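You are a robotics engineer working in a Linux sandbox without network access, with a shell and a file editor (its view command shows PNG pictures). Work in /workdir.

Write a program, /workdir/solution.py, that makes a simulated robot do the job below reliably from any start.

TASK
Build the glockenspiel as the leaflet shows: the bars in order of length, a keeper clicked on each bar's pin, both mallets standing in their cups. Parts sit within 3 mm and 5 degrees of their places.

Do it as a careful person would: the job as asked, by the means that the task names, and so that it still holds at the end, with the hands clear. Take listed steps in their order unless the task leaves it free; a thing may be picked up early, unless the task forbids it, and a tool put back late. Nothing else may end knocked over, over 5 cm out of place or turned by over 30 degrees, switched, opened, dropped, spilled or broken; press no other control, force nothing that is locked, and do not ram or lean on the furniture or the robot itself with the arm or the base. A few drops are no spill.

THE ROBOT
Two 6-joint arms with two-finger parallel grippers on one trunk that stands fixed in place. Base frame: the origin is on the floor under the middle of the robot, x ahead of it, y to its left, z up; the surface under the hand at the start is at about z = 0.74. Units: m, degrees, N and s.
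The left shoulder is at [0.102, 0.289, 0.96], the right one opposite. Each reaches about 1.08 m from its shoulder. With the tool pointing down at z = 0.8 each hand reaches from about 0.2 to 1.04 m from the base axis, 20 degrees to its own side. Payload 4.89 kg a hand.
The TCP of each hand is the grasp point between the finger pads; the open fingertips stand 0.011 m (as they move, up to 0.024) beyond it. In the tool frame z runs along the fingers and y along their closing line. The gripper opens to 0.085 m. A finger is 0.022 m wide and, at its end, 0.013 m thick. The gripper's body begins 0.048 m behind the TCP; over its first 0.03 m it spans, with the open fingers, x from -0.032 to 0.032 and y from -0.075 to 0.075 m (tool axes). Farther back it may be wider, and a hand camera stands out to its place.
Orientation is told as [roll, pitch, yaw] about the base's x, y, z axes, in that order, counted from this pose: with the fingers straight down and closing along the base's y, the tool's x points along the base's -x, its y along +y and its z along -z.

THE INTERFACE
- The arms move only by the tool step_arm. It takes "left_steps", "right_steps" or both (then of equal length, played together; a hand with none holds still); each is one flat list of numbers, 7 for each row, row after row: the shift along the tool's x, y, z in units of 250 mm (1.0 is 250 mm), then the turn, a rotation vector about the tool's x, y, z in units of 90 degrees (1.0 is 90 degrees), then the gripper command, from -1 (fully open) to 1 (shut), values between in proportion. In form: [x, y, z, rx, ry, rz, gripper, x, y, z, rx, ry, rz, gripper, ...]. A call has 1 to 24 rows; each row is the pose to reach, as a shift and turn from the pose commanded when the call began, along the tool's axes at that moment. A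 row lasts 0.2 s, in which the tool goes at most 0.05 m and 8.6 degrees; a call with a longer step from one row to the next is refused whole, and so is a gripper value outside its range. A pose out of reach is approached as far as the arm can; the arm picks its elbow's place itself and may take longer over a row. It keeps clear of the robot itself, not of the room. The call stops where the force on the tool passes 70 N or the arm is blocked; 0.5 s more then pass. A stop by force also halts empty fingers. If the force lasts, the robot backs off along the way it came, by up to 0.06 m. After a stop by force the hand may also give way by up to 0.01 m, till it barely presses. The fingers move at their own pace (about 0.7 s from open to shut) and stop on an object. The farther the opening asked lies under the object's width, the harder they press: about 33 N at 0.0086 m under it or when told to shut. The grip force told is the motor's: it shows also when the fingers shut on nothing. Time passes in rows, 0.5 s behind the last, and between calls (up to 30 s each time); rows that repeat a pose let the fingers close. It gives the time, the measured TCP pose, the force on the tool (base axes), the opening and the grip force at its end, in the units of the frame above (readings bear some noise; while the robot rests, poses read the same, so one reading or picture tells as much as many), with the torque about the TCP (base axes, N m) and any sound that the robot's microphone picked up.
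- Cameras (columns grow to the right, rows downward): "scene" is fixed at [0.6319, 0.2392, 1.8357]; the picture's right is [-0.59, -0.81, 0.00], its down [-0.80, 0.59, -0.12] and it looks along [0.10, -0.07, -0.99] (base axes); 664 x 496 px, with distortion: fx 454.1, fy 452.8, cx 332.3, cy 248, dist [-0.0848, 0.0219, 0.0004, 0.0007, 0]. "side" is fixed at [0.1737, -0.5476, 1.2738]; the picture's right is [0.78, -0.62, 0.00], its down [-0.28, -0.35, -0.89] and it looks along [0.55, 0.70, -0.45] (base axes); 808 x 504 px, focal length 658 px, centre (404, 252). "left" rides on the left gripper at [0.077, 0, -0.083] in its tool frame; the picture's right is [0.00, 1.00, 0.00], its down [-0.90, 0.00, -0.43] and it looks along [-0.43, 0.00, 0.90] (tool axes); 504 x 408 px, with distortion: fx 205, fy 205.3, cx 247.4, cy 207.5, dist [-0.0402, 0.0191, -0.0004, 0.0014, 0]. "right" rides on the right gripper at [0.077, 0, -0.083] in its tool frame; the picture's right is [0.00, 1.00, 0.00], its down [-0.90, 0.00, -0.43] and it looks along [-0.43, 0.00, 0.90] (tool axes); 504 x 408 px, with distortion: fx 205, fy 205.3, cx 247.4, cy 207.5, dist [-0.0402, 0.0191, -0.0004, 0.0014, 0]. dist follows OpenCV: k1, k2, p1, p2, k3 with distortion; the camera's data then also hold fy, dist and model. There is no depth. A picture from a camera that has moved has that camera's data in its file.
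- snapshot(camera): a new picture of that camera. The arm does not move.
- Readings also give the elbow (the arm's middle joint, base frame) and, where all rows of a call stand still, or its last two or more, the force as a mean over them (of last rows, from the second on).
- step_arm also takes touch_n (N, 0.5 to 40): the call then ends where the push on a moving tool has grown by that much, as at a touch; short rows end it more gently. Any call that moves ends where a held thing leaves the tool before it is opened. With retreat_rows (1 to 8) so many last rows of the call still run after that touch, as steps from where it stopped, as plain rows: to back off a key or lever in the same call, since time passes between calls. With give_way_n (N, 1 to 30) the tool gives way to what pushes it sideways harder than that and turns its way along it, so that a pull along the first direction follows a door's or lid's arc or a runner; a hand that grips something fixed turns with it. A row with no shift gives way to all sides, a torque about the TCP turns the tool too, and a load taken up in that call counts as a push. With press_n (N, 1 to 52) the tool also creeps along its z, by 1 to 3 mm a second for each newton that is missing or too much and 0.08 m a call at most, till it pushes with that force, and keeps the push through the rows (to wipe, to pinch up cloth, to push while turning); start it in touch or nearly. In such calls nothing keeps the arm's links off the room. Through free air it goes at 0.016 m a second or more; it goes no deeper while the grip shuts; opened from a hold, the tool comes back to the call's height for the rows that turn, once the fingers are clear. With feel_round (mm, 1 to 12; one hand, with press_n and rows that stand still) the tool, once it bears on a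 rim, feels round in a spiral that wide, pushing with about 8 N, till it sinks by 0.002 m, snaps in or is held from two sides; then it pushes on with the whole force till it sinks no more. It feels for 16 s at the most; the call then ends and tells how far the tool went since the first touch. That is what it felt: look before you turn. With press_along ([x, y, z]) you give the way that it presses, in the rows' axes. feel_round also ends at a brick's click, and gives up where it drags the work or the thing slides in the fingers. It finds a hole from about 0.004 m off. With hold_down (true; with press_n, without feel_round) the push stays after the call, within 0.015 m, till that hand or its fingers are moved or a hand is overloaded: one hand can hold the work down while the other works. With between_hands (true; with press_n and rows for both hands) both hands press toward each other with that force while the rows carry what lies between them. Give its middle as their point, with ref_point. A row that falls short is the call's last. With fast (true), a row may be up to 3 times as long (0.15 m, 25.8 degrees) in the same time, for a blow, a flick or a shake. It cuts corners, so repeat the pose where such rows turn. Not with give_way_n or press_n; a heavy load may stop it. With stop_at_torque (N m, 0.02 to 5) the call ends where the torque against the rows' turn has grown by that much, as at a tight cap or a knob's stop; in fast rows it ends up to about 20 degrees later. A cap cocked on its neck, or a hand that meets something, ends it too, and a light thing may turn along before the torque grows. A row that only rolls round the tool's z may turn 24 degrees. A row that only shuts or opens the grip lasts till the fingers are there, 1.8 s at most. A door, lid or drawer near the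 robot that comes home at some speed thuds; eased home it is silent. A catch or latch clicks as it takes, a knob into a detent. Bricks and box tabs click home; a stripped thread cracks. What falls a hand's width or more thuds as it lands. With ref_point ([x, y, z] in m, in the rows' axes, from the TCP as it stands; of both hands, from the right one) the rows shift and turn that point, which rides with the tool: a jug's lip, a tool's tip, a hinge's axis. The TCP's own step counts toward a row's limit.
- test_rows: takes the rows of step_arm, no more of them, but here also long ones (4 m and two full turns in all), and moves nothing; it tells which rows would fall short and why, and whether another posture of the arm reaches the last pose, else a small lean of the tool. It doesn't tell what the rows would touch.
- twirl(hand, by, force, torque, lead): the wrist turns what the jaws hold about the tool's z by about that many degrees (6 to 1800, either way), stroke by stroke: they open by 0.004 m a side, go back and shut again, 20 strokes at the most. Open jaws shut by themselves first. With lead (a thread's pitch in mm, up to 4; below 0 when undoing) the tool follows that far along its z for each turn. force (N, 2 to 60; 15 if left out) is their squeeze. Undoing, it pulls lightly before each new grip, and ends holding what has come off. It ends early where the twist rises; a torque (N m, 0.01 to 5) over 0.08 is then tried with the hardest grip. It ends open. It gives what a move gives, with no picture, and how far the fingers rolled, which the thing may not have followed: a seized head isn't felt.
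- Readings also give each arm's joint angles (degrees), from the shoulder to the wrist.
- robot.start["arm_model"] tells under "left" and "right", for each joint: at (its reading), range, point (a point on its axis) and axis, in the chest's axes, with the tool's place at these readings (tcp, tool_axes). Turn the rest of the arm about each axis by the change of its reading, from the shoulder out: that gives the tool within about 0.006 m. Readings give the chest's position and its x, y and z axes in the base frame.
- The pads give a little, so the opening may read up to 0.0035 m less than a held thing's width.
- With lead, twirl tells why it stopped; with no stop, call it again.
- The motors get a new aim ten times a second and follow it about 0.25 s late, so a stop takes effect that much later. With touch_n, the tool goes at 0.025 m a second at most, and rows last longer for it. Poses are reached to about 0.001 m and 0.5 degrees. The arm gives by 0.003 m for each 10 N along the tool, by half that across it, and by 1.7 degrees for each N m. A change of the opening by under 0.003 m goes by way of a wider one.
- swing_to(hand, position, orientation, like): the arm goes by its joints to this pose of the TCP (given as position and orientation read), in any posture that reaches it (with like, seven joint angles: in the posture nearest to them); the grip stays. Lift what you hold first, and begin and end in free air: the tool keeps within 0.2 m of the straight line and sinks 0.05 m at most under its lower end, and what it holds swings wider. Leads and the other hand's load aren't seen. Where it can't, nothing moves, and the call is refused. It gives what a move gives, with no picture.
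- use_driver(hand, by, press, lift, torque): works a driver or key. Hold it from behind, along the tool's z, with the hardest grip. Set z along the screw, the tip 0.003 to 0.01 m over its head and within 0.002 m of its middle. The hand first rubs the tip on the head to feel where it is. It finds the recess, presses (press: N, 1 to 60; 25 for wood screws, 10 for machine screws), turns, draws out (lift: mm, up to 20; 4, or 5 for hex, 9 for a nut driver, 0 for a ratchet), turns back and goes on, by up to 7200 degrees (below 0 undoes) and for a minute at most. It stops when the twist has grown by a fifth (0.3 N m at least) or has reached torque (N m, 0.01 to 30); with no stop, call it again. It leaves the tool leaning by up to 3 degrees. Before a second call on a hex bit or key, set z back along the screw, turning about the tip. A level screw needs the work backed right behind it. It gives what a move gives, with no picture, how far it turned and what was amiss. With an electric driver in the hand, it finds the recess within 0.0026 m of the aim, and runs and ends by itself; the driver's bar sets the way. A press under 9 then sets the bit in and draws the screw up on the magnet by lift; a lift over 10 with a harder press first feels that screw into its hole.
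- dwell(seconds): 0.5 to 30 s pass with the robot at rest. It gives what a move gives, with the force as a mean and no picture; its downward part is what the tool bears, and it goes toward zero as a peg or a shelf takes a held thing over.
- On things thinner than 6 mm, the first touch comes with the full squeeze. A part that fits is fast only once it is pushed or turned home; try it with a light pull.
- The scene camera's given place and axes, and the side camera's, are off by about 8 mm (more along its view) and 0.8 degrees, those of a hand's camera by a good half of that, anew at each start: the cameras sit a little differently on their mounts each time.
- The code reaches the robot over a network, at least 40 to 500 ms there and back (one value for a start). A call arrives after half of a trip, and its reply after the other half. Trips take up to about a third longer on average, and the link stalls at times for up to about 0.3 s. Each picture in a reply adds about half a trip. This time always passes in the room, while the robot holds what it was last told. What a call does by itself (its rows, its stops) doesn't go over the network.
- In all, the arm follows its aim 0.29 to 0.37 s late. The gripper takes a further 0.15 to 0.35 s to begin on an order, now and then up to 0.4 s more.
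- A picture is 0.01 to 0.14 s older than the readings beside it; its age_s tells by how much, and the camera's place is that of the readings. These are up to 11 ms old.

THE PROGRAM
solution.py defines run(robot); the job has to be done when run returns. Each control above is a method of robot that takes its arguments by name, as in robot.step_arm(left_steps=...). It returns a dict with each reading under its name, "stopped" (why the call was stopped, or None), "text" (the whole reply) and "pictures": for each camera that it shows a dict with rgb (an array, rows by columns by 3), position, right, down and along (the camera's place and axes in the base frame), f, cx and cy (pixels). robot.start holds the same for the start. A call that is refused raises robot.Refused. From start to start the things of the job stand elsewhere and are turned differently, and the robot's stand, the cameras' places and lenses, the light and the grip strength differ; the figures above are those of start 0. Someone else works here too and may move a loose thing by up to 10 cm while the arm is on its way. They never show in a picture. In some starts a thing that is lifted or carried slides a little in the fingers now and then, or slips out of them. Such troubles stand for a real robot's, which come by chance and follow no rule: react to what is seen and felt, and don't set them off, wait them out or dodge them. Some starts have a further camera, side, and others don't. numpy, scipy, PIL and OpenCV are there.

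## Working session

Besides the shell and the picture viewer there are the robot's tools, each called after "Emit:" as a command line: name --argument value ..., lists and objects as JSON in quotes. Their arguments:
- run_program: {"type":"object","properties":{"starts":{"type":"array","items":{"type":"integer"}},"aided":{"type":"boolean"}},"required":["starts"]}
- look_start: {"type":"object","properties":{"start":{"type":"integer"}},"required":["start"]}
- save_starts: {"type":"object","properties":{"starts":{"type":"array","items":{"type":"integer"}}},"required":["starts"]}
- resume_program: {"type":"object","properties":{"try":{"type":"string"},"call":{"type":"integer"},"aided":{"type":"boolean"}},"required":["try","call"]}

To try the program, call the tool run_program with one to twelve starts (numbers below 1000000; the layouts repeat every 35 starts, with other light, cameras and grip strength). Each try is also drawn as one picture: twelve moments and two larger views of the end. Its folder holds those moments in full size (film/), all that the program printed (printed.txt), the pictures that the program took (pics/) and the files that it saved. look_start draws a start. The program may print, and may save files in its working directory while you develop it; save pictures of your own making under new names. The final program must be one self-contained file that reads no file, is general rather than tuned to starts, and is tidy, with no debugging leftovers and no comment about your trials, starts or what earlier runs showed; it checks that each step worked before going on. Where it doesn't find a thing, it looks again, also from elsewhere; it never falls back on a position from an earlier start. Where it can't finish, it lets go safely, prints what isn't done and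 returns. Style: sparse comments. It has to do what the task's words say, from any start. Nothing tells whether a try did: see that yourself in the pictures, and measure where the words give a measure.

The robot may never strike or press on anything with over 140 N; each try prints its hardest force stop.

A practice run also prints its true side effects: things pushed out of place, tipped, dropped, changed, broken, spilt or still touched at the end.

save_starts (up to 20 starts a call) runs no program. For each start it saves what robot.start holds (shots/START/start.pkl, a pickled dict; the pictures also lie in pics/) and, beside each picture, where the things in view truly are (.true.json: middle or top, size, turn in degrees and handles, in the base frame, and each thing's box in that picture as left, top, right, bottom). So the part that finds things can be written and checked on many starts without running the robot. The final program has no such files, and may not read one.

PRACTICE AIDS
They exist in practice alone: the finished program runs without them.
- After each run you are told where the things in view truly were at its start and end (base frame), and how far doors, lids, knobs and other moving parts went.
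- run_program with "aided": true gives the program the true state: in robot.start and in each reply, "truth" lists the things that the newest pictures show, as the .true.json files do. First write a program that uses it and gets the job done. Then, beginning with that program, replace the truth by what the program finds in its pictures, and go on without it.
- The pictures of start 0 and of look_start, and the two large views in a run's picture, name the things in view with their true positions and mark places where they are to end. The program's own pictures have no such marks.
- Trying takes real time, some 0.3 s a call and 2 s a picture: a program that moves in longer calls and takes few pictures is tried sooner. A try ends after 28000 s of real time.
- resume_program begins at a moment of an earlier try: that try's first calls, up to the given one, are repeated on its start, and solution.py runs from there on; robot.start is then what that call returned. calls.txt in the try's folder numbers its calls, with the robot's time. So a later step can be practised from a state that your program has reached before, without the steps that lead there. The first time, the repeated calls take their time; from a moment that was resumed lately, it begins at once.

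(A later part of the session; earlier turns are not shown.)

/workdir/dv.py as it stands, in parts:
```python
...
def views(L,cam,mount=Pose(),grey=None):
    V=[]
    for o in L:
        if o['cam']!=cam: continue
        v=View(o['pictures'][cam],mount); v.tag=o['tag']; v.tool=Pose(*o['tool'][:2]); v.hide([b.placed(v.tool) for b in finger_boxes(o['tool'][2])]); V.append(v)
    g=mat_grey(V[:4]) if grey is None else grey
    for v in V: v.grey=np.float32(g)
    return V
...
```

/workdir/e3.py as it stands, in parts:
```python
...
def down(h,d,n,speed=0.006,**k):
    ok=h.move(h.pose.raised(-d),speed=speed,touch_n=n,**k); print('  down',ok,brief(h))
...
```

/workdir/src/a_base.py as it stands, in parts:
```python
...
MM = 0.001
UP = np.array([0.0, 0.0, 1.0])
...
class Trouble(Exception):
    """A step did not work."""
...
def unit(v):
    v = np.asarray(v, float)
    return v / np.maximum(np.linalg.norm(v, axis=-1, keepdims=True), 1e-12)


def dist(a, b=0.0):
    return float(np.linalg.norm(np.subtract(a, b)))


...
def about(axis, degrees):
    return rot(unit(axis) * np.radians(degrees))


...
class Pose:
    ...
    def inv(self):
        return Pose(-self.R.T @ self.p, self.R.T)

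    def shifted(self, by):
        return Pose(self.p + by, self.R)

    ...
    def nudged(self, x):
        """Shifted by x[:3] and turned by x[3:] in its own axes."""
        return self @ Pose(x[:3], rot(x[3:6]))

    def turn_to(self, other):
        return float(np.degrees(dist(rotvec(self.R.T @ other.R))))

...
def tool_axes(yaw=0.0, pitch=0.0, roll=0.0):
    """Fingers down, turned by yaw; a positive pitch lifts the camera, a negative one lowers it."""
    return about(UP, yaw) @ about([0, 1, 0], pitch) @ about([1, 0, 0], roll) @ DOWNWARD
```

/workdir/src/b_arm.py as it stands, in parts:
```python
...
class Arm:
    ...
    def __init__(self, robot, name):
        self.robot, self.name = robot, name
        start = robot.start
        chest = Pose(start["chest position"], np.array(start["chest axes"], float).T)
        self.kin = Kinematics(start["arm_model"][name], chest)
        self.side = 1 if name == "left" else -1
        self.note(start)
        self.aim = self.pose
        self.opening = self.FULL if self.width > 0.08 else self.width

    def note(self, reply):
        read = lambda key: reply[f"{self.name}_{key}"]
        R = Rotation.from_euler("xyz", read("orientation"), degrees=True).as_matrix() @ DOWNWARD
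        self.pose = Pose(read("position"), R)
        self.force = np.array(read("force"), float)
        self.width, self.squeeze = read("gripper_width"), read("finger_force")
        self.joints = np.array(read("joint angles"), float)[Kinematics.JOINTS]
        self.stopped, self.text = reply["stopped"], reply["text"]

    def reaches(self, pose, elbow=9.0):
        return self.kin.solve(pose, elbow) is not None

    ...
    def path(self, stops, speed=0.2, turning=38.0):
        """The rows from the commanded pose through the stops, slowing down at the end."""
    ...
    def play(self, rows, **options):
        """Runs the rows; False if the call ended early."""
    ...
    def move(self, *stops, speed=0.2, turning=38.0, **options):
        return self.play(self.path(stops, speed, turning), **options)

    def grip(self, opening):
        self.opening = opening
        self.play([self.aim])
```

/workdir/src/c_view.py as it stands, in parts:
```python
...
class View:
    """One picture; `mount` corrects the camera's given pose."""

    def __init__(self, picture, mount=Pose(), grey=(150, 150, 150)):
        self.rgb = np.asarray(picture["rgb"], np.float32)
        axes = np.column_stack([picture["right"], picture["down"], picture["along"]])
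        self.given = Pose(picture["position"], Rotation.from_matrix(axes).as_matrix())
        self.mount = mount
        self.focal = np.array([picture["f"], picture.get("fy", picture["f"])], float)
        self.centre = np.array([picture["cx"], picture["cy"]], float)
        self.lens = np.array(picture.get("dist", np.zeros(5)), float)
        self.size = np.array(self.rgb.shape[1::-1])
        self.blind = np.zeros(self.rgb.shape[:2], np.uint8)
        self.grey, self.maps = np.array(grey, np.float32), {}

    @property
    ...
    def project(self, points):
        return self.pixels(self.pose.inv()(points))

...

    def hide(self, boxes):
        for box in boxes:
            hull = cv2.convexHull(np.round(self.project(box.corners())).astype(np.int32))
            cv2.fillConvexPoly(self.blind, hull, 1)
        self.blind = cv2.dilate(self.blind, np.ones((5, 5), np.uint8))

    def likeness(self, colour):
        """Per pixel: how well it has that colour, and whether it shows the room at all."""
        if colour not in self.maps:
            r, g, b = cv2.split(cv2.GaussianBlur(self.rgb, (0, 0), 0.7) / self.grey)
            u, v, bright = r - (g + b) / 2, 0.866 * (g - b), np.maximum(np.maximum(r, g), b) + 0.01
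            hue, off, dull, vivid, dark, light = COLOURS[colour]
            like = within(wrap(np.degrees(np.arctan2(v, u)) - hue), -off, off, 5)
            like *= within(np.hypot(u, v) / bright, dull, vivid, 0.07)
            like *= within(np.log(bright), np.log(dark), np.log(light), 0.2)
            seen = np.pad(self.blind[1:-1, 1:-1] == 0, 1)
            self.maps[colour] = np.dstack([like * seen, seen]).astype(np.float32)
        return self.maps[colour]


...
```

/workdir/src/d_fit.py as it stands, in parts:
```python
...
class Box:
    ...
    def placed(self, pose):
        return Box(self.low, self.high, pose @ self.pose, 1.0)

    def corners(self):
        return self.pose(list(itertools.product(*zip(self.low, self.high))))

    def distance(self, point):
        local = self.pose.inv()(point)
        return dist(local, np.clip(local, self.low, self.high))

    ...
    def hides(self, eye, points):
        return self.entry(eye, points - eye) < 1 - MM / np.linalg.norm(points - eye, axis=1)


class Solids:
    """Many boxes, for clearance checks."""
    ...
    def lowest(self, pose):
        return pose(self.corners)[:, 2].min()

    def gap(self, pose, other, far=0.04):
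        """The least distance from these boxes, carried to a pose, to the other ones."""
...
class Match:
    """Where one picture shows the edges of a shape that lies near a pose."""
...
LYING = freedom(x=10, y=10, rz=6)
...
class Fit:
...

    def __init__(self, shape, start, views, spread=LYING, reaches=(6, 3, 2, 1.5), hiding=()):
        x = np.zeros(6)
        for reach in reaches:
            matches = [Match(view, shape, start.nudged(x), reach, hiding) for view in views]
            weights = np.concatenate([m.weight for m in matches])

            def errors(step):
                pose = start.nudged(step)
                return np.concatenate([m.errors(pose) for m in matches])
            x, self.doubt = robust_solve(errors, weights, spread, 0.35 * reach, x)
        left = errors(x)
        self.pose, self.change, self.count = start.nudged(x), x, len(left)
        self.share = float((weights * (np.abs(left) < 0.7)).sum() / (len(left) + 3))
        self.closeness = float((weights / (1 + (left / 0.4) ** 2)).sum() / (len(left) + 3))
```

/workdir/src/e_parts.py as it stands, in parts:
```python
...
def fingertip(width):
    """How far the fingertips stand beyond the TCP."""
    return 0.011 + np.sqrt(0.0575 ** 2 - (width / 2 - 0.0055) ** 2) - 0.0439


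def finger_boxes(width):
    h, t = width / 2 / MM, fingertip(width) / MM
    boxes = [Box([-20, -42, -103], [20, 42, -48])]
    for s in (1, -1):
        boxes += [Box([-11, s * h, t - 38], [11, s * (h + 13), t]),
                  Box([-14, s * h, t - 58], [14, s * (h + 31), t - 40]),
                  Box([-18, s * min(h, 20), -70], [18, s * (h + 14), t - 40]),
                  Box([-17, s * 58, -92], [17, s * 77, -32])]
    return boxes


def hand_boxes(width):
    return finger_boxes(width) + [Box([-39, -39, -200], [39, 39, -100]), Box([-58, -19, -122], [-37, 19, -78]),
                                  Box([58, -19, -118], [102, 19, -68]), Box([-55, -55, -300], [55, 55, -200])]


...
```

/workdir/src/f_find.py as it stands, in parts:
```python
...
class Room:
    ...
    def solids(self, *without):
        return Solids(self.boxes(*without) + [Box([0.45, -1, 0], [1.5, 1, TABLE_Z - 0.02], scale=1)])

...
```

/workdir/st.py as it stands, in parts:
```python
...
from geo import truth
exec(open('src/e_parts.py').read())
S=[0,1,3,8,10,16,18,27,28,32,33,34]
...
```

```bash
cd /workdir; python3 - <<'EOF'
def sub(f,a,b,n=1):
    s=open(f).read(); assert s.count(a)>=1,(f,a); open(f,'w').write(s.replace(a,b) if n==0 else s.replace(a,b,n))
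sub('src/b_arm.py','''        self.side = 1 if name == "left" else -1
''','''        self.side = 1 if name == "left" else -1
        self.bias = np.zeros(3)
''')
sub('src/b_arm.py','Pose(read("position"), R)','Pose(read("position") + self.bias, R)')
sub('src/c_view.py','''    def __init__(self, picture, mount=Pose(), grey=(150, 150, 150)):''','''    def __init__(self, picture, mount=Pose(), grey=(150, 150, 150), tool=None, fingers=()):''')
sub('src/c_view.py','''        self.mount = mount
''','')
sub('src/c_view.py','''        self.blind = np.zeros(self.rgb.shape[:2], np.uint8)
        self.grey, self.maps = np.array(grey, np.float32), {}
''','''        self.tool, self.fingers = tool, fingers
        self.adjust(mount, grey)

    def adjust(self, mount, grey):
        self.mount, self.grey, self.maps = mount, np.array(grey, np.float32), {}
        blind = np.zeros(self.rgb.shape[:2], np.uint8)
        for box in self.fingers:
            hull = cv2.convexHull(np.round(self.project(self.tool(box.corners()))).astype(np.int32))
            cv2.fillConvexPoly(blind, hull, 1)
        self.blind = cv2.dilate(blind, np.ones((5, 5), np.uint8))
''')
s=open('src/c_view.py').read(); i=s.index('    def hide('); j=s.index('    def likeness'); open('src/c_view.py','w').write(s[:i]+s[j:])
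sub('dv.py',"v=View(o['pictures'][cam],mount); v.tag=o['tag']; v.tool=Pose(*o['tool'][:2]); v.hide([b.placed(v.tool) for b in finger_boxes(o['tool'][2])]); V.append(v)",
 "v=View(o['pictures'][cam],mount,tool=Pose(*o['tool'][:2]),fingers=finger_boxes(o['tool'][2])); v.tag=o['tag']; V.append(v)")
sub('dv.py','[a-h]_*','[a-z]_*')
sub('src/d_fit.py','''    def __init__(self, shape, start, views, spread=LYING, reaches=(6, 3, 2, 1.5), hiding=()):
        x = np.zeros(6)
        for reach in reaches:
            matches = [Match(view, shape, start.nudged(x), reach, hiding) for view in views]
            weights = np.concatenate([m.weight for m in matches])

            def errors(step):
                pose = start.nudged(step)
''','''    def __init__(self, shape, start, views, spread=LYING, reaches=(6, 3, 2, 1.5), hiding=(), pivot=None):
        pivot = pivot or start
        x, rest = np.zeros(6), pivot.inv() @ start
        for reach in reaches:
            matches = [Match(view, shape, pivot.nudged(x) @ rest, reach, hiding) for view in views]
            weights = np.concatenate([m.weight for m in matches])

            def errors(step):
                pose = pivot.nudged(step) @ rest
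''')
sub('src/d_fit.py','self.pose, self.change, self.count = start.nudged(x), x, len(left)','self.pose, self.change, self.count = pivot.nudged(x) @ rest, x, len(left)')
sub('src/e_parts.py','''def finger_boxes(width):
    h, t = width / 2 / MM, fingertip(width) / MM
    boxes = [Box([-20, -42, -103], [20, 42, -48])]
    for s in (1, -1):
        boxes += [Box([-11, s * h, t - 38], [11, s * (h + 13), t]),
                  Box([-14, s * h, t - 58], [14, s * (h + 31), t - 40]),
                  Box([-18, s * min(h, 20), -70], [18, s * (h + 14), t - 40]),
                  Box([-17, s * 58, -92], [17, s * 77, -32])]
    return boxes


def hand_boxes(width):
    return finger_boxes(width) + [Box([-39, -39, -200], [39, 39, -100]), Box([-58, -19, -122], [-37, 19, -78]),
                                  Box([58, -19, -118], [102, 19, -68]), Box([-55, -55, -300], [55, 55, -200])]
''','''def finger_boxes(width, opening=0.0):
    """The room that the fingers take while they go from `opening` to `width`."""
    inner, outer, t = width / 2 / MM, max(width, opening) / 2 / MM, fingertip(width) / MM
    boxes = [Box([-20, -42, -103], [20, 42, -48])]
    for s in (1, -1):
        boxes += [Box([-11, s * inner, t - 38], [11, s * (outer + 13), t]),
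                  Box([-14, s * inner, t - 58], [14, s * (outer + 31), t - 40]),
                  Box([-18, s * min(inner, 20), -70], [18, s * (outer + 14), t - 40]),
                  Box([-17, s * 58, -92], [17, s * 77, -32])]
    return boxes


def hand_boxes(width, opening=0.0):
    return finger_boxes(width, opening) + [Box([-39, -39, -200], [39, 39, -100]), Box([-58, -19, -122], [-37, 19, -78]),
                                           Box([58, -19, -118], [102, 19, -68]), Box([-55, -55, -300], [55, 55, -200])]
''')
EOF
cat > src/g_hand.py <<'EOF'
# ---------------------------------------------------------------- a hand with its camera

class Hand(Arm):
    """An arm that keeps clear of what the room holds, and knows what it carries."""

    def __init__(self, robot, name, room):
        super().__init__(robot, name)
        self.room, self.other = room, None
        self.mount, self.grey = Pose(), (150, 150, 150)
        self.load, self.hold = None, None
        self.home = Pose([0.43, 0.5 * self.side, 1.03], tool_axes())

    def look(self):
        picture = self.robot.snapshot(camera=self.name)["pictures"][self.name]
        return View(picture, self.mount, self.grey, self.pose, finger_boxes(self.width))

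    def calibrate(self, views, landmarks):
        """Finds how the camera sits, and how far the told tool position is from the camera's world."""
        good = calibrate(views, landmarks)
        self.mount = views[0].mount
        A = np.vstack([np.c_[np.eye(3), view.tool.R] for view in views] + [0.3 * np.eye(3, 6)[2:]])
        b = np.concatenate([view.given.p - view.tool.p for view in views] + [[0]])
        shift = np.linalg.lstsq(A, b, rcond=None)[0][:3]
        self.bias, self.pose, self.aim = self.bias + shift, self.pose.shifted(shift), self.aim.shifted(shift)
        for view in views:
            view.tool = view.tool.shifted(shift)
            view.adjust(self.mount, self.grey)
        return good

    def body(self):
        load = self.load.boxes(self.hold) if self.load else []
        return Solids(hand_boxes(min(self.width, self.opening) if not load else self.width, self.opening) + load)

    def route(self, goal):
        """Stops on a clear way to a pose: up, across and down."""
        body, things = self.body(), self.room.solids(self.load)
        for level, back in itertools.product((0.827, 0.85, 0.88, 0.93, 0.99), (0, 0.07, 0.16)):
            ends = [pose.raised(max(0.0, level - body.lowest(pose))) for pose in (self.aim, goal)]
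            across = [pose.shifted([-back, 0, 0]) for pose in ends if back]
            stops = [ends[0], *across, ends[1], goal]
            if not all(self.reaches(stop, 4) for stop in stops):
                continue
            least = min(0.012, *(0.9 * body.gap(end, things) for end in ends))
            rows = self.path(stops[:-1], 0.08, 20)[len(self.path(stops[:1], 0.08, 20)):]
            if all(body.gap(row, things) >= least and body.lowest(row) > level - 0.012 for row in rows):
                return [s for s, before in zip(stops, [self.aim, *stops]) if s is goal or not same(s, before)]
        raise Trouble(f"no clear way for the {self.name} hand")

    def travel(self, goal):
        self.other.park()
        near = dist(goal.p[:2], self.aim.p[:2]) < 5 * MM and goal.turn_to(self.aim) < 4
        if not self.move(*([goal] if near else self.route(goal)), speed=0.14 if self.load else 0.22):
            raise Trouble(f"the {self.name} hand was stopped on its way: {self.stopped}")

    def park(self):
        if dist(self.aim.p, self.home.p) > 0.02:
            self.move(*self.route(self.home), speed=0.22)

    def viewpoint(self, target, distance, yaw, pitch):
        """A pose, near the one asked for, from which the camera has a free sight of the target."""
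        body, things = self.body(), self.room.solids(self.load)
        outward = np.cross(unit((target - self.kin.points[0]) * [1, 1, 0]), UP)
        walls = [box for box in self.room.near(target, distance) if box.distance(target) > 4 * MM]
        ways = itertools.product((0, 20, -20, 45, -45, 80, -80), (0, 12, 24, 36), (0, 20), (1, 1.25, 1.6))
        for turn, lean, raised, farther in sorted(ways, key=lambda w: abs(w[0]) + 1.5 * w[1] + w[2] + 90 * w[3]):
            R = about(outward, lean) @ tool_axes(yaw + turn, pitch + raised)
            eye = target - R @ unit([-0.3, 0, 0.95]) * distance * farther
            pose = Pose(eye - R @ [0.077, 0, -0.083], R)
            if (unit(eye - target)[2] > 0.6 and body.gap(pose, things) > 0.012
                    and not any(box.hides(eye, target[None])[0] for box in walls)
                    and self.reaches(pose) and self.reaches(pose.raised(max(0.0, 0.86 - pose.p[2])))):
                return pose
        return None

    def watch(self, target, distance, *angles):
        """Pictures of a place, from each (yaw, pitch) that can be had."""
        poses = [self.viewpoint(np.array(target), distance, yaw, pitch) for yaw, pitch in angles]
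        poses, views = [pose for pose in poses if pose], []
        while poses:
            poses.sort(key=self.aim.turn_to)
            self.travel(poses.pop(0))
            views.append(self.look())
        return views

    def steady(self, goal, within=0.7 * MM):
        """Goes to a pose close by, and again if the tool comes to rest beside it."""
        for _ in range(3):
            if not self.move(goal, speed=0.025, touch_n=5) or dist(self.pose.p[:2], goal.p[:2]) < within:
                break
            self.aim = self.aim.shifted(0.3 * (self.pose.p - self.aim.p))

    def lower(self, goal, force=5.0, speed=0.012):
        """Goes down till it is there or touches; gives the height that is left."""
        self.move(goal, speed=speed, touch_n=force)
        return self.pose.p[2] - goal.p[2]

    def feel(self, force, radius):
        """Feels for a hole straight below and pushes in."""
        self.play([self.aim] * 2, press_n=force, feel_round=radius, press_along=list(map(float, -self.aim.R[2])))

    def take(self, part, width):
        self.grip(0.0)
        if abs(self.width - width) > 3.2 * MM:
            self.release(max(width, self.width) + 8 * MM)
            raise Trouble(f"the fingers missed the {part.name}")
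        self.load, self.hold = part, self.pose.inv() @ part.pose
        self.held_width = self.width

    def check_load(self):
        if self.load and self.width < self.held_width - 3 * MM:
            part, self.load = self.load, None
            part.pose, part.astray = self.pose @ self.hold, True
            raise Trouble(f"the {part.name} slipped out")

    def release(self, opening):
        if self.load:
            self.load.pose, self.load = self.pose @ self.hold, None
        self.grip(opening)
        self.move(self.aim.raised(0.025), speed=0.08)
EOF
cat >> src/a_base.py <<'EOF'
def same(a, b, shift=0.5 * MM, turn=0.5):
    return dist(a.p, b.p) < shift and a.turn_to(b) < turn


EOF
```

```text
(no output)
```

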